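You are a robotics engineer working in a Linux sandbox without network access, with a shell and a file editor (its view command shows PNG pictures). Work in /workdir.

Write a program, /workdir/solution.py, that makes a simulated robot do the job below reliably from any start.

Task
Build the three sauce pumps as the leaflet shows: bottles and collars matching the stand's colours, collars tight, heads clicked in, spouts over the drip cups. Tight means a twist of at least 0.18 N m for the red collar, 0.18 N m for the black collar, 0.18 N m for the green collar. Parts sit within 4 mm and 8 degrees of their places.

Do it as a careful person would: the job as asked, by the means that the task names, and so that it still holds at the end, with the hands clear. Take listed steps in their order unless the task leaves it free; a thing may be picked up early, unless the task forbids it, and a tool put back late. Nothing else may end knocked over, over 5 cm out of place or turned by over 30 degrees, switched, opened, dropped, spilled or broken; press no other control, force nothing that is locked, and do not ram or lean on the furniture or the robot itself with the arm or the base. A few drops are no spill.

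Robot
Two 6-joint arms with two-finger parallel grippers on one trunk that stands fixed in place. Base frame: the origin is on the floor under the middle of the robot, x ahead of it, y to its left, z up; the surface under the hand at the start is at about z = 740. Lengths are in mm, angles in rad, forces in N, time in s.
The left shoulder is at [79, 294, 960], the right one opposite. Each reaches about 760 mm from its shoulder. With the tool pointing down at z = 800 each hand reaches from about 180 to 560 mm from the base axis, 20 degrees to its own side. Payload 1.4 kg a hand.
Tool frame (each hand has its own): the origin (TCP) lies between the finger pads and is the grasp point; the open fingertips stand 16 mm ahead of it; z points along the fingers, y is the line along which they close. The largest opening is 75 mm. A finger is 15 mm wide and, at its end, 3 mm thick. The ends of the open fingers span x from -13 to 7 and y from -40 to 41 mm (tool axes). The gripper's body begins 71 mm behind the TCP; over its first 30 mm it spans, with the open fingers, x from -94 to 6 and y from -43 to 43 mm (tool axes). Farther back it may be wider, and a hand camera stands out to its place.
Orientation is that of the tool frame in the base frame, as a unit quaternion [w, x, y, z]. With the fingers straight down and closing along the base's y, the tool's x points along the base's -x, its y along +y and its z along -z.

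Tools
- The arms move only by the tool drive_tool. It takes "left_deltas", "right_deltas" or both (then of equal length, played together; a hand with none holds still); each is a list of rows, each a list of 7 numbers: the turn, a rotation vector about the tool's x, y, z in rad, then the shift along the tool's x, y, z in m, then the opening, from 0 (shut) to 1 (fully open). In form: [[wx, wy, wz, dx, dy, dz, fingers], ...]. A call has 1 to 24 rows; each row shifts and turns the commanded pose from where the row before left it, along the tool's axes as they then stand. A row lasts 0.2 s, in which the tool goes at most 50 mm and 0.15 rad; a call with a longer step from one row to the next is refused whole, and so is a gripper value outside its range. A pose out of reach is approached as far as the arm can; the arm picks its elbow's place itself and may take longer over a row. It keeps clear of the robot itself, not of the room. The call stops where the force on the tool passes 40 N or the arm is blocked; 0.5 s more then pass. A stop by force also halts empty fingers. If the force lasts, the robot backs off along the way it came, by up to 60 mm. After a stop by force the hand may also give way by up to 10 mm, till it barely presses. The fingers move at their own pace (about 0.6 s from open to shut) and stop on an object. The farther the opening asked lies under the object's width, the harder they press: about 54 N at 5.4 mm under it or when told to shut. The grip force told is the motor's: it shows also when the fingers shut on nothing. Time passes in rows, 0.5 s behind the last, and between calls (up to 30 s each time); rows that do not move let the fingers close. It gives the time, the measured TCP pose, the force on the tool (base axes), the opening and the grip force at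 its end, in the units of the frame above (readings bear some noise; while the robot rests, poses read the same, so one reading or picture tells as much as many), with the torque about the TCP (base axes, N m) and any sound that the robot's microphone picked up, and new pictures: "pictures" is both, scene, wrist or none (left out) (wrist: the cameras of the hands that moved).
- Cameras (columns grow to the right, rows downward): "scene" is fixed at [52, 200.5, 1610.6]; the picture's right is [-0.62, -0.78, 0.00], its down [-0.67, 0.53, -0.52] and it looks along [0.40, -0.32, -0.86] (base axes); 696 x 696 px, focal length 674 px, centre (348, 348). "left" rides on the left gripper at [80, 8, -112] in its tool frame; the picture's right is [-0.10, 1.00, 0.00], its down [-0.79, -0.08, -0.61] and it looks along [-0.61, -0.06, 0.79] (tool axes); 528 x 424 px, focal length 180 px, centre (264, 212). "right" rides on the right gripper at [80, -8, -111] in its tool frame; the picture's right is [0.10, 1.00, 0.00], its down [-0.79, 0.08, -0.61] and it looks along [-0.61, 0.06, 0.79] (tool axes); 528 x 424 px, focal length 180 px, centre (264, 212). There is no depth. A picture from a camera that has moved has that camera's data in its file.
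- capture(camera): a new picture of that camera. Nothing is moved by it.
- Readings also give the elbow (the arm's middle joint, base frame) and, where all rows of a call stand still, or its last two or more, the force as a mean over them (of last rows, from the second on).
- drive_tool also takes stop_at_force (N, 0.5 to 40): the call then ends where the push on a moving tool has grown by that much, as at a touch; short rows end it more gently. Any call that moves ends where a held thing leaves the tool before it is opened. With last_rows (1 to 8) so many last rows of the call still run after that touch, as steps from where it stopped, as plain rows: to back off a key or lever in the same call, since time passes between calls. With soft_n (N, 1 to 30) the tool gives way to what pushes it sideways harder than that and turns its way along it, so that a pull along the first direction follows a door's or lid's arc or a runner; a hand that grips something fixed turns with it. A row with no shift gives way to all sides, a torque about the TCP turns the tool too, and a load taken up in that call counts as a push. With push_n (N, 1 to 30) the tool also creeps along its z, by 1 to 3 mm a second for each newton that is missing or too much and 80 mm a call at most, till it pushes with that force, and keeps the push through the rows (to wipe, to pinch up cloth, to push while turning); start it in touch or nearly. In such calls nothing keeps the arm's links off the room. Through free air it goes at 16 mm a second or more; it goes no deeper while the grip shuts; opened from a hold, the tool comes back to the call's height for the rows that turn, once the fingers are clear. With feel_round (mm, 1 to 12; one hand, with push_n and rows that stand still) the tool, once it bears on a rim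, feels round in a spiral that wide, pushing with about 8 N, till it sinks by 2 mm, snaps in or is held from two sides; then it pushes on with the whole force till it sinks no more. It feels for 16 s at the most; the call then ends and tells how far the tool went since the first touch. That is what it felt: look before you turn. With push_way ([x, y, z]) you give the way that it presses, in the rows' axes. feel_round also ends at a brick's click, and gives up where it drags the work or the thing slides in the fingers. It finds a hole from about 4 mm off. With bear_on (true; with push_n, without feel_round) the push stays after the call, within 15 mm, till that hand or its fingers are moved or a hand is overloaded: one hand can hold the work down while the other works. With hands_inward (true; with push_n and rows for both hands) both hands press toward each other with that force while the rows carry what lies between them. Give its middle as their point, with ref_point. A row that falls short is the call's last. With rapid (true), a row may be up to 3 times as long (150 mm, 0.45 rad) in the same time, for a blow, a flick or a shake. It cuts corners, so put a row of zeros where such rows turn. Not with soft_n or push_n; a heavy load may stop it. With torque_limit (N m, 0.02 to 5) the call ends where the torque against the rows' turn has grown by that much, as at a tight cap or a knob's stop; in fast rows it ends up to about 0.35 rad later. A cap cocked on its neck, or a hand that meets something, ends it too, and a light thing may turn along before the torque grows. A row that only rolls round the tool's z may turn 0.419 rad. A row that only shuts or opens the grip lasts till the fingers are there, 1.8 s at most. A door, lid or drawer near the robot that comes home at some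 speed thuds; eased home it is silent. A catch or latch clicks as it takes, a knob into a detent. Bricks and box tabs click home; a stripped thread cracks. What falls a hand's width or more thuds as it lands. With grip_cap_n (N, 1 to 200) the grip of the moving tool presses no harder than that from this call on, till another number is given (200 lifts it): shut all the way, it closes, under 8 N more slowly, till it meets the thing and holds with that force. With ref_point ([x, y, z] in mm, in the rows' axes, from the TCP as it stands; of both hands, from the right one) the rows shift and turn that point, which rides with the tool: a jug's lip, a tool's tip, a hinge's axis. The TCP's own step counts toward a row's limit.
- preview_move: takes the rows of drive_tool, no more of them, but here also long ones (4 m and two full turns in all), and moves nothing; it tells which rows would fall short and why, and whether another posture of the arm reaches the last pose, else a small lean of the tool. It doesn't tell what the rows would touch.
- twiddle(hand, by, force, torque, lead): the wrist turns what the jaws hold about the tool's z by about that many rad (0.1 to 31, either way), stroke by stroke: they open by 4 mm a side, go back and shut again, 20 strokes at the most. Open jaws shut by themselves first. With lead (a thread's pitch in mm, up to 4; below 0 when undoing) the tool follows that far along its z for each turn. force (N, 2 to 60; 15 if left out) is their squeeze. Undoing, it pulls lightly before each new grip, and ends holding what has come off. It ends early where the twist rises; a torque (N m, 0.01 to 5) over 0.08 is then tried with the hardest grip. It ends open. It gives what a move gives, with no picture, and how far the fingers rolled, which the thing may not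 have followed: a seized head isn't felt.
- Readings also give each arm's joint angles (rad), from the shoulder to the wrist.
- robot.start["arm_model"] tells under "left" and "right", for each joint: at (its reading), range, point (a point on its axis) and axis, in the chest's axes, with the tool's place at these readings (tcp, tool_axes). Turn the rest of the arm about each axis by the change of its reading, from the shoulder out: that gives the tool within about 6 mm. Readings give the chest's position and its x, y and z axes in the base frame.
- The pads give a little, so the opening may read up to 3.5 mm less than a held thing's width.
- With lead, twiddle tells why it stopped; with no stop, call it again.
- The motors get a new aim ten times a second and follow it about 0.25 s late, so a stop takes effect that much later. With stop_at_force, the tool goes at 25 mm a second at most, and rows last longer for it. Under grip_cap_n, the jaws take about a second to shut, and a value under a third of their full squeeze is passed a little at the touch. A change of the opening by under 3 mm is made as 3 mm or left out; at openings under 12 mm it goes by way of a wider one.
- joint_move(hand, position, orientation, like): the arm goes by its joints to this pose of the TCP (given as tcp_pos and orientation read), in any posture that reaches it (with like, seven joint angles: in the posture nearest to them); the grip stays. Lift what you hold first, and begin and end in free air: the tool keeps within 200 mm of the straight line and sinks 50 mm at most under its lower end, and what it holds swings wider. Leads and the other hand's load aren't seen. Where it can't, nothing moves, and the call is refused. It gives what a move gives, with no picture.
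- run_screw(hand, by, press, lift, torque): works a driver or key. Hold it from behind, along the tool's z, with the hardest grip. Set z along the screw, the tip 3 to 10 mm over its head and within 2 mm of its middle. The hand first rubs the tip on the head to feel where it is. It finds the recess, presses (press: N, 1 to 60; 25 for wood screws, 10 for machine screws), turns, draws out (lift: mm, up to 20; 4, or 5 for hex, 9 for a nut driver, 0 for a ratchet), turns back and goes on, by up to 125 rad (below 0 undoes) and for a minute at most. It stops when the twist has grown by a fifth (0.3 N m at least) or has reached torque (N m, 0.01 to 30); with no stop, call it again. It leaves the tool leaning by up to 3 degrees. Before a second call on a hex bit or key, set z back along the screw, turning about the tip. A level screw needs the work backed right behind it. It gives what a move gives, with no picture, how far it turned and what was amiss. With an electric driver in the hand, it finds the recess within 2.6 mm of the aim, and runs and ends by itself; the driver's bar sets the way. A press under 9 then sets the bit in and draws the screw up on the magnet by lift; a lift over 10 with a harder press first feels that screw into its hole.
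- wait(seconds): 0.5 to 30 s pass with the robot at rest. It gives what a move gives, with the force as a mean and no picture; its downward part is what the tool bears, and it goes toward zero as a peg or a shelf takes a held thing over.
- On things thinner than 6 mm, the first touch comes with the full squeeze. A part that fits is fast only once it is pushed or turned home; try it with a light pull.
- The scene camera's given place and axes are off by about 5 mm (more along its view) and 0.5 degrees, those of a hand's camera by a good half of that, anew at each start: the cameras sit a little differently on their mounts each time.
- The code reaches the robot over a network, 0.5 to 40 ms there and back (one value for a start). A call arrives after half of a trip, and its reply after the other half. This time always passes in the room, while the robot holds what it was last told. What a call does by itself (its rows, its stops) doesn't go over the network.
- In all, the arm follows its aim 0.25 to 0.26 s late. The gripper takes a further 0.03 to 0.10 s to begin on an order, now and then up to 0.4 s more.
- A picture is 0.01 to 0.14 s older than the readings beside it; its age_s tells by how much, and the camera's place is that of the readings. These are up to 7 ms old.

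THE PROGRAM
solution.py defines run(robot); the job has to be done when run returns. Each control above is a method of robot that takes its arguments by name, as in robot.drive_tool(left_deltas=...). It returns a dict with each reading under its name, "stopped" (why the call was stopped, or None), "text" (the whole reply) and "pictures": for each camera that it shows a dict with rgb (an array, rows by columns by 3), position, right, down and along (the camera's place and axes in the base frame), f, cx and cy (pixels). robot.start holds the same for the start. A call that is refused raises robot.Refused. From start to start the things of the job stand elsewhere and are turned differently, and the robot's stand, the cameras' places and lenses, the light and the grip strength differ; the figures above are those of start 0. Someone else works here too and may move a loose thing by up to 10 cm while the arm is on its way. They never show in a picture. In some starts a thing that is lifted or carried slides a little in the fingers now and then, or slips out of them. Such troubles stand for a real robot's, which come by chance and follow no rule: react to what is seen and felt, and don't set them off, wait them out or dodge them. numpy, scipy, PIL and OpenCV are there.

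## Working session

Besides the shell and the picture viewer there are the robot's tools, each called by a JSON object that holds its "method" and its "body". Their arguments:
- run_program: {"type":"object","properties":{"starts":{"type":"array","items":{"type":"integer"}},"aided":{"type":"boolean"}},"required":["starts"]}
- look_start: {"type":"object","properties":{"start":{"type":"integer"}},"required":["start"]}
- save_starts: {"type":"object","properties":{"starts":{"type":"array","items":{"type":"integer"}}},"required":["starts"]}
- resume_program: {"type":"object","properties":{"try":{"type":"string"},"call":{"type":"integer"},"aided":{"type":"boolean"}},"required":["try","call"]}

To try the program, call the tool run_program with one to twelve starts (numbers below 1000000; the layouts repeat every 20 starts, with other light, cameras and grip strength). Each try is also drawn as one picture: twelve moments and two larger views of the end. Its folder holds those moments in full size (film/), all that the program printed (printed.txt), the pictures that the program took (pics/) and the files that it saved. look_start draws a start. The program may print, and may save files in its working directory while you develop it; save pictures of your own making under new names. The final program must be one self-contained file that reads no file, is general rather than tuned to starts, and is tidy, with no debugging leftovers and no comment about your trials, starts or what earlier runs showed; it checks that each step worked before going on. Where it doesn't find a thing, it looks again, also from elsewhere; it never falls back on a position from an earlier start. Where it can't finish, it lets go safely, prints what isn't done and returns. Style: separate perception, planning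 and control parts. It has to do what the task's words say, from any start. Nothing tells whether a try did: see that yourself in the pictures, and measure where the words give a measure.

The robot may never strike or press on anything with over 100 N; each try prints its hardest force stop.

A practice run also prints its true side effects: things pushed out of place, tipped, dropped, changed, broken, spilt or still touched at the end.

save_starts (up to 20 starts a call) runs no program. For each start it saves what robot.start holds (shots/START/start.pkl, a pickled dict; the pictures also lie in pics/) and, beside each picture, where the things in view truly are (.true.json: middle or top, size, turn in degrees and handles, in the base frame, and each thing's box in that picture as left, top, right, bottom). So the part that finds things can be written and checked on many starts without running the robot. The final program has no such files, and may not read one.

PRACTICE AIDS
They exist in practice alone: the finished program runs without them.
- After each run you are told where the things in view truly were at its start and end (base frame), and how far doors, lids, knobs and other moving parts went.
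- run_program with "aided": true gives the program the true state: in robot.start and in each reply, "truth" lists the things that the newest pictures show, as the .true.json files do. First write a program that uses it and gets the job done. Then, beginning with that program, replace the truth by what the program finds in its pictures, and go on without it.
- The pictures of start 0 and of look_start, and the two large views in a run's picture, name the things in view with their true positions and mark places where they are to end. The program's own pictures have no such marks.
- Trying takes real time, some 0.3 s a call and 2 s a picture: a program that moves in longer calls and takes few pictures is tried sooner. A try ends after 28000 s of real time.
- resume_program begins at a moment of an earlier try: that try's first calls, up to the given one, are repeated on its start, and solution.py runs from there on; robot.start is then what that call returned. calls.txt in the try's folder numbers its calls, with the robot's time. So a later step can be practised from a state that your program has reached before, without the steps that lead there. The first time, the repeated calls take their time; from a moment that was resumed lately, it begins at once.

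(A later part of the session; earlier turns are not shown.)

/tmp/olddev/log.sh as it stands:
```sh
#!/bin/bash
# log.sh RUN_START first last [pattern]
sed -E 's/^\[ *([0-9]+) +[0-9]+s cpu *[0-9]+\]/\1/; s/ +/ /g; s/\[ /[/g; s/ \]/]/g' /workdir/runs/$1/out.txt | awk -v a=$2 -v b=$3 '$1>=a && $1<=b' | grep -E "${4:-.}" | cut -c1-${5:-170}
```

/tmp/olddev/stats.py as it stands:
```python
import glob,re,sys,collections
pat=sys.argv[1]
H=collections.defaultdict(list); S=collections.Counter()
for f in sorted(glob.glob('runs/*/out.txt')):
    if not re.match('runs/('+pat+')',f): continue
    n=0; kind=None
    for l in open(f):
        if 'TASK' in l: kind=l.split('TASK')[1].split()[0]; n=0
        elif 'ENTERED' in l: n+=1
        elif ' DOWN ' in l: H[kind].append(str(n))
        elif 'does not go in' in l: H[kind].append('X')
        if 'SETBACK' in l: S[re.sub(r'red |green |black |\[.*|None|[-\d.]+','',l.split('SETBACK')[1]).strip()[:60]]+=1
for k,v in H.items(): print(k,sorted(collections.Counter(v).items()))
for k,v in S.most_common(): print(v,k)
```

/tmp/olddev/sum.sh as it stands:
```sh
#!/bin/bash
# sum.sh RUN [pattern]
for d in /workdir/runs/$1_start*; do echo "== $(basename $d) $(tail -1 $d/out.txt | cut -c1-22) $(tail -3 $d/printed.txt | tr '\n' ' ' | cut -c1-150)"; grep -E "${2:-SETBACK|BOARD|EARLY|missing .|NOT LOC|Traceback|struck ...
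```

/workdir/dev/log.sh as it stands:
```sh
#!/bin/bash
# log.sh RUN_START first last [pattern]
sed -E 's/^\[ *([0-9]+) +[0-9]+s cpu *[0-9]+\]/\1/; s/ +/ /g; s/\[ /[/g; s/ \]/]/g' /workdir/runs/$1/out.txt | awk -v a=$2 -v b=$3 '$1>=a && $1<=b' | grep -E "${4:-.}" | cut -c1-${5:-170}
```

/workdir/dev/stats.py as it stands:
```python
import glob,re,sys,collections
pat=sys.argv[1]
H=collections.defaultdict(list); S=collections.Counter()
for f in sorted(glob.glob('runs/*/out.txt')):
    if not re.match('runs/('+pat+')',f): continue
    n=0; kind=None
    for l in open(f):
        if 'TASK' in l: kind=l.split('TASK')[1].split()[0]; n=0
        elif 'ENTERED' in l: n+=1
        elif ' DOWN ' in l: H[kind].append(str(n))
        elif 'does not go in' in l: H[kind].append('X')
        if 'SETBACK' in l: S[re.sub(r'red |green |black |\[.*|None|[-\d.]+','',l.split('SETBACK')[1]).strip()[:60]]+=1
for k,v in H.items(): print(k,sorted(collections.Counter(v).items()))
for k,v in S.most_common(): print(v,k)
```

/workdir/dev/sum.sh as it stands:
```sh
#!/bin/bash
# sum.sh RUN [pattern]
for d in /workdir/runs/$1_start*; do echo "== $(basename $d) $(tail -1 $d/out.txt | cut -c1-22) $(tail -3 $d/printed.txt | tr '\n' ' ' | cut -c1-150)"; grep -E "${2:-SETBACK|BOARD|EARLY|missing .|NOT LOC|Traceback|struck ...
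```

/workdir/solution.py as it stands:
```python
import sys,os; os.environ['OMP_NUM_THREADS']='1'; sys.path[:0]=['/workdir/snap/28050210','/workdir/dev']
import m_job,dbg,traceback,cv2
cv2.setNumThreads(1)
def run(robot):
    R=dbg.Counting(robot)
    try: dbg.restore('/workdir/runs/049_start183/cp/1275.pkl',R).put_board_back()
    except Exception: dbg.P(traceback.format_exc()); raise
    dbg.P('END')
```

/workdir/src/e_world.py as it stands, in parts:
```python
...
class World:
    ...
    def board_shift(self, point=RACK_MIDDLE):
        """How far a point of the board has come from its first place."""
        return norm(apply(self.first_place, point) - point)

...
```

```bash
cd /workdir; dev/log.sh 050_start183 1275 1400 'tow|BOARD|eased|shut' 150
```

```text
1283 shut 18.0 18.4 42.8
1283 tow [-2.2 3.4 0.] [-5.7 -0.3 0.1]
1285 tow [-2.2 3.4 0.] [6.4 -0.2 0.1]
1287 tow [-2.2 3.4 0.] [-2. -2.9 -1.]
1289 tow [-2.2 3.4 0.] [6. -4.4 -0.2]
1291 tow [-2.2 3.4 0.] [10.9 -4.2 0.1]
1293 tow [-2.2 3.4 0.] [7.2 -6.6 0.3]
1295 tow [-2.2 3.4 0.] [8.6 -6.5 0.3]
1297 tow [-2.2 3.4 0.] [7.4 -6.6 0.]
1299 tow [-2.2 3.4 0.] [8. -7. 0.]
1301 tow [-2.2 3.4 0.] [9.1 -8.1 0.6]
1303 tow [-2.2 3.4 0.] [14.2 -8.8 -0.1]
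1305 tow [-2.2 3.4 0.] [9.5 -9.1 -0.8]
1307 tow [-2.2 3.4 0.] [9.5 -10.8 -0.2]
1309 tow [-2.2 3.4 0.] [4.5 -12.4 0.5]
1311 tow [-2.2 3.4 0.] [9.5 -12.4 -0.5]
1313 tow [-2.2 3.4 0.] [10.2 -12.3 0.4]
1315 tow [-2.2 3.4 0.] [8.8 -12.4 -0.9]
1317 BOARD MOVED [-0. 0. -0.2 -1.3 2.7 0.] 0.54 0.77
1317 tow [-0.9 0.9 0.] [8.4 -12.6 0.6]
1319 tow [-0.9 0.9 0.] [8.3 -12. 0.7]
1321 BOARD MOVED [-0. 0. -0.2 -1.2 2. 0.] 0.61 0.77
1321 tow [0.3 -1. 0.] [-4.7 -13.5 -0.5]
1322 eased [0.7 -5.9 0.1]
1327 towed [0. -0. 1.3 0.3 -1.7 0.]
```

```bash
cd /workdir; dev/e <<'E'
sub('l_skills','np.clip(0.5 * way @ ahead, 1.5, TOWING_STEP)','np.clip(0.5 * way @ ahead, 2, TOWING_STEP)')
sub('l_skills','''        for _ in range(24):
            way, ahead''','''        for _ in range(30):
            way, ahead''')
sub('m_job','board_shift(STAND_MIDDLE) < 1.2','board_shift(STAND_MIDDLE) < 1.6')
sub('m_job','(STAND_MIDDLE, STAND_MIDDLE, 2.2)','(STAND_MIDDLE, STAND_MIDDLE, 2.5)')
E
python dev/mk.py dev
```

```text
(no output)
```

{"method": "run_program", "body": {"starts": [217,203,200,207,204,206,208,211,214,215,216,218], "aided": true}}

```text
start 217: the program ran to its end; ended at 1469 s after 1169 calls; force stops 0; side effects: none; picture: runs/051_start217/film.png
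truly, at the start (base frame, mm): red bottle middle [566.0, 72.0, 802.0], turned -176.0 degrees; pump tube middle [419.0, -365.0, 762.0], turned -91.0 degrees; spring middle [596.0, -402.0, 768.0], turned -120.0 degrees; drip cup middle [259.0, -77.0, 754.0], turned 32.0 degrees; black bottle middle [588.0, -58.0, 802.0], turned -100.0 degrees; pump tube middle [593.0, -164.0, 762.0], turned 145.0 degrees; spring middle [510.0, -333.0, 768.0], turned 83.0 degrees; drip cup middle [294.0, 40.0, 760.0], turned -78.0 degrees; green bottle middle [442.0, 197.0, 802.0], turned 110.0 degrees; pump tube middle [605.0, -484.0, 800.0], turned 32.0 degrees; spring middle [402.0, -531.0, 758.0], turned 85.0 degrees; drip cup middle [303.0, 117.0, 760.0], turned -141.0 degrees; red collar middle [380.0, 40.0, 758.0], turned -90.0 degrees; pump head middle [329.0, -169.0, 760.0], turned 162.0 degrees; black collar middle [380.0, 113.0, 758.0], turned -90.0 degrees; pump head middle [334.0, -290.0, 760.0], turned 140.0 degrees
truly, at the end (base frame, mm): red bottle middle [497.0, -60.0, 810.0], turned 180.0 degrees; pump tube middle [497.0, -60.0, 828.0], turned 94.0 degrees; drip cup middle [429.0, -219.0, 768.0], turned 160.0 degrees; black bottle middle [496.0, -140.0, 810.0], turned -91.0 degrees; pump tube middle [496.0, -220.0, 828.0], turned 23.0 degrees; spring middle [497.0, -140.0, 882.0], turned -35.0 degrees; drip cup middle [430.0, -139.0, 768.0], turned 107.0 degrees; green bottle middle [496.0, -220.0, 810.0], turned 90.0 degrees; pump tube middle [496.0, -140.0, 828.0], turned 6.0 degrees; drip cup middle [430.0, -59.0, 768.0], turned 28.0 degrees; red collar middle [497.0, -60.0, 858.0], turned -139.0 degrees; pump head middle [467.0, -139.0, 897.0], turned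 -92.0 degrees; black collar middle [496.0, -140.0, 858.0], turned -175.0 degrees; pump head middle [468.0, -58.0, 897.0], turned -93.0 degrees; green collar middle [496.0, -220.0, 858.0], turned -160.0 degrees; pump head middle [467.0, -220.0, 897.0], turned -90.0 degrees
All three pumps are built.

start 203: the program ran to its end; ended at 1700 s after 1500 calls; force stops 0; side effects: none; picture: runs/051_start203/film.png
truly, at the start (base frame, mm): red bottle middle [625.0, 155.0, 802.0], turned 170.0 degrees; pump tube middle [446.0, -323.0, 762.0], turned -45.0 degrees; spring middle [460.0, -86.0, 768.0], turned 123.0 degrees; drip cup middle [358.0, -3.0, 750.0], turned 156.0 degrees; black bottle middle [742.0, 306.0, 792.0], turned 162.0 degrees; pump tube middle [726.0, -140.0, 751.0], turned -167.0 degrees; spring middle [718.0, -286.0, 758.0], turned 101.0 degrees; drip cup middle [397.0, 79.0, 760.0], turned -151.0 degrees; green bottle middle [476.0, 309.0, 802.0], turned -175.0 degrees; pump tube middle [700.0, -349.0, 758.0], turned -147.0 degrees; spring middle [415.0, -408.0, 758.0], turned -30.0 degrees; drip cup middle [539.0, 123.0, 760.0], turned -171.0 degrees; red collar middle [366.0, 175.0, 754.0], turned 61.0 degrees; pump head middle [397.0, -146.0, 757.0], turned -124.0 degrees; black collar middle [581.0, 237.0, 758.0], turned 144.0 degrees; pump head middle [467.0, -241.0, 760.0], turned -121.0 degrees
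truly, at the end (base frame, mm): red bottle middle [597.0, 38.0, 810.0], turned 179.0 degrees; pump tube middle [596.0, -40.0, 828.0], turned 86.0 degrees; spring middle [597.0, 38.0, 882.0], turned -130.0 degrees; drip cup middle [529.0, -120.0, 768.0], turned 61.0 degrees; black bottle middle [596.0, -40.0, 810.0], turned 89.0 degrees; pump tube middle [596.0, 38.0, 828.0], turned -20.0 degrees; drip cup middle [530.0, -40.0, 768.0], turned -160.0 degrees; green bottle middle [595.0, -121.0, 810.0], turned 179.0 degrees; pump tube middle [595.0, -121.0, 828.0], turned 131.0 degrees; spring middle [596.0, -40.0, 882.0], turned -20.0 degrees; drip cup middle [531.0, 40.0, 768.0], turned -42.0 degrees; red collar middle [597.0, 38.0, 858.0], turned 153.0 degrees; pump head middle [567.0, -39.0, 897.0], turned -92.0 degrees; black collar middle [596.0, -40.0, 858.0], turned -120.0 degrees; pump head middle [566.0, -121.0, 897.0], turned -90.0 degrees; green collar middle [595.0, -121.0, 858.0], turned -143.0 degrees
All three pumps are built.

start 200: the program ran to its end; ended at 1304 s after 1108 calls; force stops 0; side effects: none; picture: runs/051_start200/film.png
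truly, at the start (base frame, mm): red bottle middle [504.0, 114.0, 802.0], turned 72.0 degrees; pump tube middle [582.0, -368.0, 765.0], turned 13.0 degrees; drip cup middle [320.0, -197.0, 756.0], turned 167.0 degrees; black bottle middle [608.0, 36.0, 802.0], turned 72.0 degrees; pump tube middle [410.0, -356.0, 762.0], turned -51.0 degrees; spring middle [672.0, -324.0, 747.0], turned -90.0 degrees; drip cup middle [469.0, 10.0, 760.0], turned 178.0 degrees; green bottle middle [610.0, 115.0, 802.0], turned -90.0 degrees; pump tube middle [615.0, -500.0, 816.0], turned -90.0 degrees; spring middle [471.0, -542.0, 768.0], turned -133.0 degrees; drip cup middle [365.0, 26.0, 760.0], turned -90.0 degrees; red collar middle [359.0, 131.0, 758.0], turned -92.0 degrees; pump head middle [377.0, -428.0, 760.0], turned -178.0 degrees; black collar middle [301.0, -17.0, 748.0], turned 26.0 degrees; pump head middle [383.0, -271.0, 760.0], turned 85.0 degrees; green collar middle [430.0, 136.0, 758.0], turned -90.0 degrees
truly, at the end (base frame, mm): red bottle middle [548.0, -110.0, 810.0], turned 0.0 degrees; pump tube middle [548.0, -109.0, 828.0], turned -4.0 degrees; spring middle [546.0, -271.0, 882.0], turned -85.0 degrees; drip cup middle [479.0, -270.0, 768.0], turned -106.0 degrees; black bottle middle [547.0, -190.0, 810.0], turned -1.0 degrees; pump tube middle [547.0, -189.0, 828.0], turned 24.0 degrees; spring middle [547.0, -189.0, 882.0], turned 93.0 degrees; drip cup middle [480.0, -110.0, 768.0], turned 170.0 degrees; green bottle middle [546.0, -271.0, 810.0], turned 180.0 degrees; pump tube middle [545.0, -271.0, 828.0], turned -19.0 degrees; spring middle [548.0, -109.0, 882.0], turned 138.0 degrees; drip cup middle [480.0, -190.0, 768.0], turned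 93.0 degrees; red collar middle [548.0, -110.0, 858.0], turned -104.0 degrees; pump head middle [516.0, -271.0, 897.0], turned -90.0 degrees; black collar middle [547.0, -190.0, 858.0], turned 70.0 degrees; pump head middle [517.0, -189.0, 897.0], turned -92.0 degrees
All three pumps are built.

start 207: the program ran to its end; ended at 1322 s after 1115 calls; force stops 0; side effects: none; picture: runs/051_start207/film.png
truly, at the start (base frame, mm): red bottle middle [481.0, -21.0, 802.0], turned -9.0 degrees; pump tube middle [549.0, -350.0, 815.0], turned 98.0 degrees; spring middle [611.0, -392.0, 758.0], turned 75.0 degrees; drip cup middle [333.0, -77.0, 760.0], turned -93.0 degrees; black bottle middle [565.0, 35.0, 802.0], turned 127.0 degrees; pump tube middle [276.0, -357.0, 755.0], turned 103.0 degrees; spring middle [558.0, -302.0, 768.0], turned 61.0 degrees; drip cup middle [263.0, -66.0, 755.0], turned 66.0 degrees; green bottle middle [508.0, 146.0, 802.0], turned -78.0 degrees; pump tube middle [517.0, -467.0, 762.0], turned 32.0 degrees; spring middle [362.0, -589.0, 758.0], turned 109.0 degrees; drip cup middle [376.0, 57.0, 760.0], turned 114.0 degrees; red collar middle [293.0, 15.0, 758.0], turned 42.0 degrees; pump head middle [326.0, -278.0, 760.0], turned -179.0 degrees; black collar middle [293.0, -165.0, 758.0], turned -112.0 degrees; pump head middle [375.0, -386.0, 760.0], turned -29.0 degrees
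truly, at the end (base frame, mm): red bottle middle [496.0, -113.0, 810.0], turned 0.0 degrees; pump tube middle [496.0, -113.0, 828.0], turned -13.0 degrees; drip cup middle [430.0, -192.0, 768.0], turned -35.0 degrees; black bottle middle [496.0, -193.0, 810.0], turned 90.0 degrees; pump tube middle [496.0, -273.0, 828.0], turned -71.0 degrees; spring middle [497.0, -193.0, 882.0], turned 67.0 degrees; drip cup middle [429.0, -272.0, 768.0], turned -122.0 degrees; green bottle middle [496.0, -272.0, 810.0], turned -90.0 degrees; pump tube middle [497.0, -193.0, 828.0], turned 167.0 degrees; drip cup middle [429.0, -112.0, 768.0], turned 102.0 degrees; red collar middle [496.0, -113.0, 858.0], turned -70.0 degrees; pump head middle [467.0, -273.0, 897.0], turned -90.0 degrees; black collar middle [496.0, -193.0, 858.0], turned 124.0 degrees; pump head middle [468.0, -193.0, 897.0], turned -91.0 degrees; green collar middle [496.0, -272.0, 858.0], turned -107.0 degrees; pump head middle [467.0, -112.0, 897.0], turned -92.0 degrees
All three pumps are built.

start 204: the program ran to its end; ended at 1302 s after 1056 calls; force stops 0; side effects: none; picture: runs/051_start204/film.png
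truly, at the start (base frame, mm): red bottle middle [478.0, 79.0, 802.0], turned -90.0 degrees; pump tube middle [641.0, -292.0, 752.0], turned -157.0 degrees; spring middle [498.0, -299.0, 768.0], turned 34.0 degrees; drip cup middle [259.0, -123.0, 750.0], turned 154.0 degrees; black bottle middle [562.0, 43.0, 802.0], turned -28.0 degrees; pump tube middle [520.0, -380.0, 762.0], turned 41.0 degrees; spring middle [363.0, -294.0, 768.0], turned -147.0 degrees; drip cup middle [273.0, 40.0, 757.0], turned -103.0 degrees; green bottle middle [673.0, 142.0, 767.0], turned 5.0 degrees; pump tube middle [443.0, -442.0, 762.0], turned 175.0 degrees; spring middle [350.0, -471.0, 768.0], turned 52.0 degrees; drip cup middle [500.0, 193.0, 760.0], turned -150.0 degrees; red collar middle [349.0, 16.0, 758.0], turned -89.0 degrees; pump head middle [302.0, -247.0, 760.0], turned 110.0 degrees; black collar middle [412.0, 191.0, 758.0], turned 174.0 degrees; pump head middle [332.0, -368.0, 760.0], turned -111.0 degrees
truly, at the end (base frame, mm): red bottle middle [496.0, -60.0, 810.0], turned 0.0 degrees; pump tube middle [497.0, -59.0, 828.0], turned -97.0 degrees; spring middle [497.0, -219.0, 882.0], turned -101.0 degrees; drip cup middle [429.0, -140.0, 768.0], turned -72.0 degrees; black bottle middle [496.0, -140.0, 810.0], turned -90.0 degrees; pump tube middle [496.0, -219.0, 828.0], turned 69.0 degrees; drip cup middle [429.0, -220.0, 768.0], turned 14.0 degrees; green bottle middle [496.0, -219.0, 810.0], turned 90.0 degrees; pump tube middle [496.0, -141.0, 828.0], turned 122.0 degrees; drip cup middle [429.0, -60.0, 768.0], turned 9.0 degrees; red collar middle [496.0, -60.0, 858.0], turned -140.0 degrees; pump head middle [468.0, -59.0, 897.0], turned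 -91.0 degrees; black collar middle [496.0, -140.0, 858.0], turned -121.0 degrees; pump head middle [467.0, -220.0, 897.0], turned -90.0 degrees; green collar middle [496.0, -219.0, 858.0], turned 61.0 degrees; pump head middle [467.0, -140.0, 897.0], turned -91.0 degrees
All three pumps are built.

start 206: the program ran to its end; ended at 1544 s after 1287 calls; force stops 0; side effects: none; picture: runs/051_start206/film.png
truly, at the start (base frame, mm): red bottle middle [523.0, 59.0, 802.0], turned 139.0 degrees; pump tube middle [529.0, -278.0, 761.0], turned 55.0 degrees; spring middle [441.0, -303.0, 768.0], turned 111.0 degrees; drip cup middle [634.0, -85.0, 760.0], turned -45.0 degrees; black bottle middle [610.0, 60.0, 802.0], turned -90.0 degrees; pump tube middle [556.0, -391.0, 762.0], turned 103.0 degrees; spring middle [681.0, -418.0, 758.0], turned 24.0 degrees; drip cup middle [354.0, 24.0, 760.0], turned 11.0 degrees; green bottle middle [723.0, 155.0, 767.0], turned 179.0 degrees; pump tube middle [596.0, -517.0, 755.0], turned 56.0 degrees; spring middle [417.0, -494.0, 768.0], turned -130.0 degrees; drip cup middle [339.0, -119.0, 760.0], turned -48.0 degrees; red collar middle [573.0, 205.0, 758.0], turned 97.0 degrees; pump head middle [638.0, -245.0, 760.0], turned -82.0 degrees; black collar middle [320.0, 139.0, 755.0], turned -116.0 degrees; pump head middle [338.0, -197.0, 754.0], turned 106.0 degrees
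truly, at the end (base frame, mm): red bottle middle [547.0, -61.0, 810.0], turned 90.0 degrees; pump tube middle [547.0, -221.0, 828.0], turned 9.0 degrees; spring middle [548.0, -141.0, 882.0], turned -19.0 degrees; drip cup middle [480.0, -61.0, 768.0], turned -71.0 degrees; black bottle middle [546.0, -141.0, 810.0], turned -89.0 degrees; pump tube middle [547.0, -62.0, 828.0], turned 159.0 degrees; drip cup middle [480.0, -141.0, 768.0], turned -167.0 degrees; green bottle middle [546.0, -221.0, 810.0], turned -2.0 degrees; pump tube middle [547.0, -141.0, 828.0], turned 113.0 degrees; spring middle [547.0, -62.0, 882.0], turned 157.0 degrees; drip cup middle [479.0, -221.0, 768.0], turned 176.0 degrees; red collar middle [547.0, -61.0, 858.0], turned -125.0 degrees; pump head middle [517.0, -220.0, 897.0], turned -91.0 degrees; black collar middle [546.0, -141.0, 858.0], turned -91.0 degrees; pump head middle [518.0, -62.0, 897.0], turned -90.0 degrees; green collar middle [546.0, -221.0, 858.0], turned -5.0 degrees
All three pumps are built.

start 208: the program ran to its end; ended at 1553 s after 1408 calls; force stops 0; side effects: none; picture: runs/051_start208/film.png
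truly, at the start (base frame, mm): red bottle middle [498.0, 57.0, 802.0], turned -103.0 degrees; pump tube middle [654.0, -407.0, 755.0], turned 27.0 degrees; spring middle [668.0, -314.0, 753.0], turned 139.0 degrees; drip cup middle [365.0, -180.0, 760.0], turned -90.0 degrees; black bottle middle [601.0, -18.0, 802.0], turned 72.0 degrees; pump tube middle [664.0, -247.0, 752.0], turned -25.0 degrees; spring middle [405.0, -364.0, 768.0], turned 25.0 degrees; drip cup middle [390.0, -91.0, 760.0], turned -19.0 degrees; green bottle middle [683.0, 77.0, 792.0], turned 1.0 degrees; pump tube middle [615.0, -550.0, 816.0], turned -90.0 degrees; spring middle [551.0, -649.0, 758.0], turned 138.0 degrees; drip cup middle [325.0, -10.0, 758.0], turned -87.0 degrees; red collar middle [349.0, 55.0, 758.0], turned -10.0 degrees; pump head middle [384.0, -413.0, 760.0], turned -23.0 degrees; black collar middle [464.0, -73.0, 758.0], turned 18.0 degrees; pump head middle [392.0, -274.0, 760.0], turned 84.0 degrees
truly, at the end (base frame, mm): red bottle middle [546.0, -160.0, 810.0], turned 180.0 degrees; pump tube middle [546.0, -240.0, 828.0], turned 23.0 degrees; spring middle [546.0, -319.0, 882.0], turned 105.0 degrees; drip cup middle [479.0, -240.0, 768.0], turned -13.0 degrees; black bottle middle [545.0, -240.0, 810.0], turned 1.0 degrees; pump tube middle [546.0, -319.0, 828.0], turned -110.0 degrees; drip cup middle [479.0, -160.0, 768.0], turned 149.0 degrees; green bottle middle [545.0, -319.0, 810.0], turned 180.0 degrees; pump tube middle [546.0, -160.0, 828.0], turned -101.0 degrees; spring middle [547.0, -240.0, 882.0], turned 167.0 degrees; drip cup middle [479.0, -320.0, 768.0], turned 111.0 degrees; red collar middle [546.0, -160.0, 858.0], turned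 109.0 degrees; pump head middle [517.0, -159.0, 897.0], turned -91.0 degrees; black collar middle [545.0, -240.0, 858.0], turned 179.0 degrees; pump head middle [517.0, -240.0, 897.0], turned -91.0 degrees; green collar middle [545.0, -319.0, 858.0], turned 35.0 degrees
All three pumps are built.

start 211: the program ran to its end; ended at 1588 s after 1204 calls; force stops 0; side effects: none; picture: runs/051_start211/film.png
truly, at the start (base frame, mm): red bottle middle [460.0, 236.0, 802.0], turned -48.0 degrees; pump tube middle [578.0, -103.0, 761.0], turned 123.0 degrees; spring middle [468.0, -335.0, 768.0], turned -134.0 degrees; drip cup middle [283.0, 4.0, 760.0], turned 136.0 degrees; black bottle middle [559.0, 122.0, 802.0], turned 95.0 degrees; pump tube middle [512.0, -267.0, 762.0], turned 60.0 degrees; spring middle [591.0, -183.0, 768.0], turned -176.0 degrees; drip cup middle [288.0, 215.0, 760.0], turned -121.0 degrees; green bottle middle [641.0, 192.0, 792.0], turned -73.0 degrees; pump tube middle [599.0, -402.0, 755.0], turned 78.0 degrees; spring middle [322.0, -440.0, 768.0], turned 94.0 degrees; drip cup middle [345.0, 108.0, 760.0], turned 152.0 degrees; red collar middle [444.0, 151.0, 758.0], turned -147.0 degrees; pump head middle [292.0, -148.0, 758.0], turned 157.0 degrees; black collar middle [587.0, -38.0, 758.0], turned 116.0 degrees; pump head middle [315.0, -341.0, 759.0], turned -170.0 degrees
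truly, at the end (base frame, mm): drip cup middle [429.0, -170.0, 768.0], turned -33.0 degrees; black bottle middle [496.0, -89.0, 810.0], turned 179.0 degrees; spring middle [496.0, -170.0, 882.0], turned 117.0 degrees; drip cup middle [429.0, -90.0, 768.0], turned 126.0 degrees; green bottle middle [495.0, -170.0, 810.0], turned -90.0 degrees; pump tube middle [495.0, -170.0, 828.0], turned -153.0 degrees; drip cup middle [429.0, -9.0, 768.0], turned -59.0 degrees; pump head middle [466.0, -170.0, 897.0], turned -90.0 degrees; black collar middle [496.0, -89.0, 858.0], turned -157.0 degrees; pump head middle [465.0, -10.0, 897.0], turned -89.0 degrees; green collar middle [495.0, -170.0, 858.0], turned -41.0 degrees; red t-shirt middle [442.0, 402.0, 784.0], its own corners (two of the hem, then the upper outer ends) [[450.0, 308.0, 743.0], [423.0, 413.0, 742.0], [571.0, 322.0, 752.0], [383.0, 333.0, 741.0]], the middle of its top edge [475.0, 513.0, 745.0], 12% lying open
All three pumps are built.

start 214: the program ran to its end; ended at 1250 s after 1079 calls; force stops 0; side effects: none; picture: runs/051_start214/film.png
truly, at the start (base frame, mm): red bottle middle [520.0, 116.0, 802.0], turned 149.0 degrees; pump tube middle [399.0, -319.0, 762.0], turned -176.0 degrees; spring middle [620.0, -205.0, 768.0], turned 34.0 degrees; drip cup middle [520.0, -26.0, 760.0], turned 85.0 degrees; black bottle middle [623.0, -21.0, 802.0], turned 169.0 degrees; pump tube middle [440.0, -367.0, 762.0], turned 116.0 degrees; spring middle [661.0, -459.0, 758.0], turned 114.0 degrees; drip cup middle [341.0, 141.0, 760.0], turned 86.0 degrees; green bottle middle [642.0, 87.0, 802.0], turned -92.0 degrees; pump tube middle [615.0, -500.0, 816.0],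 turned -90.0 degrees; spring middle [479.0, -503.0, 768.0], turned 24.0 degrees; drip cup middle [362.0, -150.0, 760.0], turned -9.0 degrees; red collar middle [384.0, -53.0, 758.0], turned 116.0 degrees; pump head middle [322.0, -392.0, 755.0], turned 140.0 degrees; black collar middle [390.0, 69.0, 758.0], turned -10.0 degrees; pump head middle [440.0, -415.0, 760.0], turned 12.0 degrees
truly, at the end (base frame, mm): red bottle middle [548.0, -111.0, 810.0], turned 89.0 degrees; pump tube middle [547.0, -111.0, 828.0], turned 18.0 degrees; drip cup middle [481.0, -112.0, 768.0], turned -59.0 degrees; black bottle middle [547.0, -193.0, 810.0], turned 180.0 degrees; pump tube middle [547.0, -273.0, 828.0], turned 146.0 degrees; drip cup middle [480.0, -271.0, 768.0], turned -100.0 degrees; green bottle middle [546.0, -273.0, 810.0], turned 179.0 degrees; pump tube middle [546.0, -193.0, 828.0], turned -113.0 degrees; spring middle [548.0, -111.0, 882.0], turned 86.0 degrees; drip cup middle [480.0, -192.0, 768.0], turned -124.0 degrees; red collar middle [548.0, -111.0, 858.0], turned -80.0 degrees; pump head middle [518.0, -273.0, 897.0], turned -89.0 degrees; black collar middle [547.0, -193.0, 858.0], turned 108.0 degrees; pump head middle [517.0, -192.0, 897.0], turned -92.0 degrees; green collar middle [546.0, -273.0, 858.0], turned 157.0 degrees; pump head middle [518.0, -111.0, 897.0], turned -91.0 degrees
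All three pumps are built.

start 215: the program ran to its end; ended at 1387 s after 1147 calls; force stops 0; side effects: none; picture: runs/051_start215/film.png
truly, at the start (base frame, mm): red bottle middle [548.0, 156.0, 802.0], turned 59.0 degrees; pump tube middle [346.0, -277.0, 762.0], turned 112.0 degrees; spring middle [385.0, -356.0, 768.0], turned 54.0 degrees; drip cup middle [257.0, -124.0, 750.0], turned -129.0 degrees; black bottle middle [424.0, 99.0, 802.0], turned 28.0 degrees; pump tube middle [565.0, -395.0, 816.0], turned -90.0 degrees; spring middle [611.0, -409.0, 758.0], turned -177.0 degrees; drip cup middle [341.0, 16.0, 760.0], turned -26.0 degrees; green bottle middle [638.0, 201.0, 792.0], turned 170.0 degrees; pump tube middle [565.0, -450.0, 816.0], turned -90.0 degrees; spring middle [362.0, -486.0, 768.0], turned 73.0 degrees; drip cup middle [259.0, 66.0, 750.0], turned 15.0 degrees; red collar middle [300.0, 141.0, 758.0], turned 37.0 degrees; pump head middle [322.0, -200.0, 760.0], turned 170.0 degrees; black collar middle [463.0, 201.0, 758.0], turned -60.0 degrees; pump head middle [485.0, -316.0, 760.0], turned -38.0 degrees
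truly, at the end (base frame, mm): red bottle middle [496.0, -62.0, 810.0], turned 0.0 degrees; pump tube middle [496.0, -62.0, 828.0], turned 45.0 degrees; spring middle [497.0, -143.0, 882.0], turned -56.0 degrees; drip cup middle [430.0, -142.0, 768.0], turned 6.0 degrees; black bottle middle [495.0, -142.0, 810.0], turned 0.0 degrees; pump tube middle [496.0, -223.0, 828.0], turned 46.0 degrees; spring middle [496.0, -222.0, 882.0], turned 141.0 degrees; drip cup middle [430.0, -62.0, 768.0], turned -100.0 degrees; green bottle middle [495.0, -222.0, 810.0], turned 90.0 degrees; pump tube middle [496.0, -142.0, 828.0], turned 173.0 degrees; drip cup middle [429.0, -222.0, 768.0], turned 47.0 degrees; red collar middle [496.0, -62.0, 858.0], turned 165.0 degrees; pump head middle [467.0, -63.0, 897.0], turned -87.0 degrees; black collar middle [495.0, -142.0, 858.0], turned 71.0 degrees; pump head middle [467.0, -142.0, 897.0], turned -90.0 degrees; green collar middle [496.0, -222.0, 858.0], turned -31.0 degrees
All three pumps are built.

start 216: the program ran to its end; ended at 1118 s after 962 calls; force stops 0; side effects: none; picture: runs/051_start216/film.png
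truly, at the start (base frame, mm): red bottle middle [479.0, 8.0, 802.0], turned -131.0 degrees; pump tube middle [531.0, -444.0, 761.0], turned -103.0 degrees; spring middle [595.0, -294.0, 768.0], turned -139.0 degrees; drip cup middle [315.0, -130.0, 760.0], turned -90.0 degrees; black bottle middle [642.0, 92.0, 792.0], turned 15.0 degrees; pump tube middle [280.0, -444.0, 758.0], turned 22.0 degrees; spring middle [595.0, -262.0, 768.0], turned -104.0 degrees; drip cup middle [315.0, -52.0, 760.0], turned -90.0 degrees; green bottle middle [537.0, 136.0, 802.0], turned -7.0 degrees; pump tube middle [565.0, -500.0, 816.0], turned -90.0 degrees; spring middle [495.0, -575.0, 758.0], turned -131.0 degrees; drip cup middle [307.0, 102.0, 760.0], turned 35.0 degrees; red collar middle [380.0, -10.0, 758.0], turned -90.0 degrees; pump head middle [371.0, -390.0, 773.0], turned -90.0 degrees; black collar middle [252.0, -67.0, 748.0], turned -164.0 degrees; pump head middle [282.0, -246.0, 750.0], turned -112.0 degrees
truly, at the end (base frame, mm): red bottle middle [495.0, -110.0, 810.0], turned 180.0 degrees; pump tube middle [495.0, -270.0, 828.0], turned 126.0 degrees; drip cup middle [429.0, -190.0, 768.0], turned 138.0 degrees; black bottle middle [495.0, -190.0, 810.0], turned 0.0 degrees; pump tube middle [495.0, -110.0, 828.0], turned 58.0 degrees; spring middle [495.0, -190.0, 882.0], turned 179.0 degrees; drip cup middle [429.0, -110.0, 768.0], turned 69.0 degrees; green bottle middle [495.0, -270.0, 810.0], turned -91.0 degrees; pump tube middle [495.0, -190.0, 828.0], turned -112.0 degrees; drip cup middle [429.0, -270.0, 768.0], turned 73.0 degrees; red collar middle [495.0, -110.0, 858.0], turned 64.0 degrees; pump head middle [466.0, -110.0, 897.0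], turned -90.0 degrees; black collar middle [495.0, -190.0, 858.0], turned -75.0 degrees; pump head middle [466.0, -269.0, 897.0], turned -91.0 degrees; green collar middle [495.0, -270.0, 858.0], turned 163.0 degrees; pump head middle [465.0, -190.0, 897.0], turned -89.0 degrees
All three pumps are built.

start 218: the program ran to its end; ended at 1483 s after 1178 calls; force stops 0; side effects: none; picture: runs/051_start218/film.png
truly, at the start (base frame, mm): red bottle middle [631.0, -50.0, 802.0], turned -97.0 degrees; pump tube middle [585.0, -350.0, 761.0], turned -16.0 degrees; spring middle [668.0, -208.0, 752.0], turned -76.0 degrees; drip cup middle [378.0, -178.0, 760.0], turned 75.0 degrees; black bottle middle [537.0, 131.0, 802.0], turned 93.0 degrees; pump tube middle [636.0, -303.0, 760.0], turned 135.0 degrees; spring middle [636.0, -260.0, 768.0], turned 161.0 degrees; drip cup middle [497.0, 49.0, 760.0], turned 31.0 degrees; green bottle middle [649.0, 100.0, 802.0], turned -83.0 degrees; pump tube middle [615.0, -500.0, 816.0], turned -90.0 degrees; spring middle [528.0, -581.0, 758.0], turned 153.0 degrees; drip cup middle [316.0, 59.0, 756.0], turned -57.0 degrees; red collar middle [345.0, 153.0, 758.0], turned 96.0 degrees; pump head middle [549.0, -471.0, 760.0], turned -173.0 degrees; black collar middle [338.0, -25.0, 758.0], turned -51.0 degrees; pump head middle [345.0, -470.0, 754.0], turned 87.0 degrees
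truly, at the end (base frame, mm): red bottle middle [545.0, -110.0, 810.0], turned -90.0 degrees; pump tube middle [546.0, -270.0, 828.0], turned -166.0 degrees; drip cup middle [480.0, -190.0, 768.0], turned 147.0 degrees; black bottle middle [546.0, -189.0, 810.0], turned 90.0 degrees; pump tube middle [545.0, -109.0, 828.0], turned 25.0 degrees; drip cup middle [479.0, -109.0, 768.0], turned -58.0 degrees; green bottle middle [546.0, -270.0, 810.0], turned -91.0 degrees; pump tube middle [546.0, -190.0, 828.0], turned -55.0 degrees; spring middle [546.0, -109.0, 882.0], turned 63.0 degrees; drip cup middle [479.0, -270.0, 768.0], turned 76.0 degrees; red collar middle [545.0, -110.0, 858.0], turned 91.0 degrees; pump head middle [517.0, -269.0, 897.0], turned -91.0 degrees; black collar middle [546.0, -189.0, 858.0], turned 78.0 degrees; pump head middle [516.0, -109.0, 897.0], turned -90.0 degrees; green collar middle [546.0, -270.0, 858.0], turned 130.0 degrees; pump head middle [517.0, -190.0, 897.0], turned -90.0 degrees
All three pumps are built.
```

```bash
cd /workdir; python dev/stats.py 051; dev/sum.sh 051 'SETBACK|towed' 130; ls runs/051*/held | wc -l
```

```text
drip [('1', 36)]
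bottle [('1', 35), ('2', 1)]
tube [('1', 36)]
collar [('1', 29), ('2', 6), ('3', 1)]
spring [('1', 34), ('2', 2), ('X', 1)]
head [('1', 28), ('2', 6), ('3', 1), ('5', 1), ('X', 2)]
7 the head is not clicked in with its spout over the cup
2 the tube is not where it was
2 no way for the head
2 the collar is not where it was
2 the bottle is not where it was
2 the head does not go in
2 out of reach
2 the head is not where it was
1 no way for the spring
1 the way to the tube is blocked
1 the spring does not go in
1 the tube has left the hand
1 the drip cup is not where it was
1 the bottle has left the hand
== 051_start200 [1108  1304s cpu 151]  All three pumps are built. 
832 towed [-0. -0. 5.44 36.28 8.79 0. ]
904 towed [-0. -0. 0.4 -0.98 2.33 0. ]
952 towed [-0. -0. 0.47 -0.88 0.34 0. ]
== 051_start203 [1500  1700s cpu 237]  All three pumps are built. 
217 towed [ 0. -0. 6.98 47.32 10.97 0. ]
487 SETBACK the tube is not where it was [ 243.22 -275.98 9.23]
961 SETBACK no way for the spring None
1038 towed [ 0. -0. 0.33 -2.55 2.56 0. ]
1086 towed [ 0. -0. 0.6 -0.78 0.57 0. ]
1164 SETBACK no way for the head None
1230 SETBACK no way for the head None
1308 SETBACK the head is not clicked in with its spout over the cup None
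1454 SETBACK the head is not clicked in with its spout over the cup None
1476 SETBACK the head is not clicked in with its spout over the cup None
== 051_start204 [1056  1302s cpu 171]  All three pumps are built. 
== 051_start206 [1287  1544s cpu 210]  All three pumps are built. 
607 SETBACK the black collar is not where it was [-170.62 278.96 5.1 ]
978 towed [-0. -0. 4.39 29.8 7.57 0. ]
1046 towed [-0. -0. 0.17 -1.86 2.11 0. ]
1092 towed [-0. -0. 0.33 -0.93 0.62 0. ]
== 051_start207 [1115  1322s cpu 170]  All three pumps are built. 
324 SETBACK the way to the tube is blocked [-165.11 -168.14 11.56]
828 towed [ 0. 0. 1.94 13.29 2.94 -0. ]
890 towed [ 0. 0. 0.12 0.02 1.82 -0. ]
945 SETBACK the head is not clicked in with its spout over the cup None
== 051_start208 [1408  1553s cpu 217]  All three pumps are built. 
272 SETBACK the green bottle is not where it was [-120.56 82.41 51.56]
973 SETBACK the spring does not go in None
1241 SETBACK the head does not go in None
1346 SETBACK the head does not go in None
== 051_start211 [1204  1588s cpu 262]  All three pumps are built. 
404 SETBACK out of reach None
410 SETBACK the tube is not where it was [ 158.9 -312.34 6.78]
472 SETBACK the tube has left the hand [-87.87 128.09 79.16]
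695 SETBACK the black collar is not where it was [-126.84 -158.89 7.71]
1039 SETBACK the head is not clicked in with its spout over the cup None
472 drive_tool {} |  stopped in row 8 (left hand): the held thing left the tool; the commanded pose is now the measured one
== 051_start214 [1079  1250s cpu 141]  All three pumps are built. 
138 SETBACK the drip cup is not where it was [ 30.07 163.71 10.5 ]
832 towed [-0. -0. 5.09 36.33 8.93 0. ]
903 towed [-0. 0. 0.49 -1.15 1.82 0. ]
== 051_start215 [1147  1387s cpu 145]  All three pumps are built. 
779 towed [ 0. -0. 3.45 23.83 4.87 -0. ]
850 towed [ 0. -0. 0.21 -0.32 1.83 -0. ]
1047 SETBACK the head is not where it was [ 69.66 -392.71 2.86]
== 051_start216 [ 962  1118s cpu 117]  All three pumps are built. 
861 SETBACK the head is not clicked in with its spout over the cup None
== 051_start217 [1169  1469s cpu 204]  All three pumps are built. 
780 towed [ 0. -0. 7.21 49.13 13.79 0. ]
854 towed [ 0. 0. 0.41 -1.83 2.94 0. ]
898 towed [ 0. 0. 0.56 -0.95 -0.72 0. ]
956 SETBACK the head is not clicked in with its spout over the cup None
1057 SETBACK the head is not where it was [ 34.6 -386.96 3.95]
== 051_start218 [1178  1483s cpu 203]  All three pumps are built. 
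228 SETBACK the green bottle is not where it was [162.37 292.98 52.31]
256 SETBACK the green bottle has left the hand [161.48 233.13 244.42]
347 SETBACK out of reach None
256 drive_tool {} |  heard: thud stopped in row 8 (right hand): the held thing left the tool; the commanded pose is now the measured one
350
```

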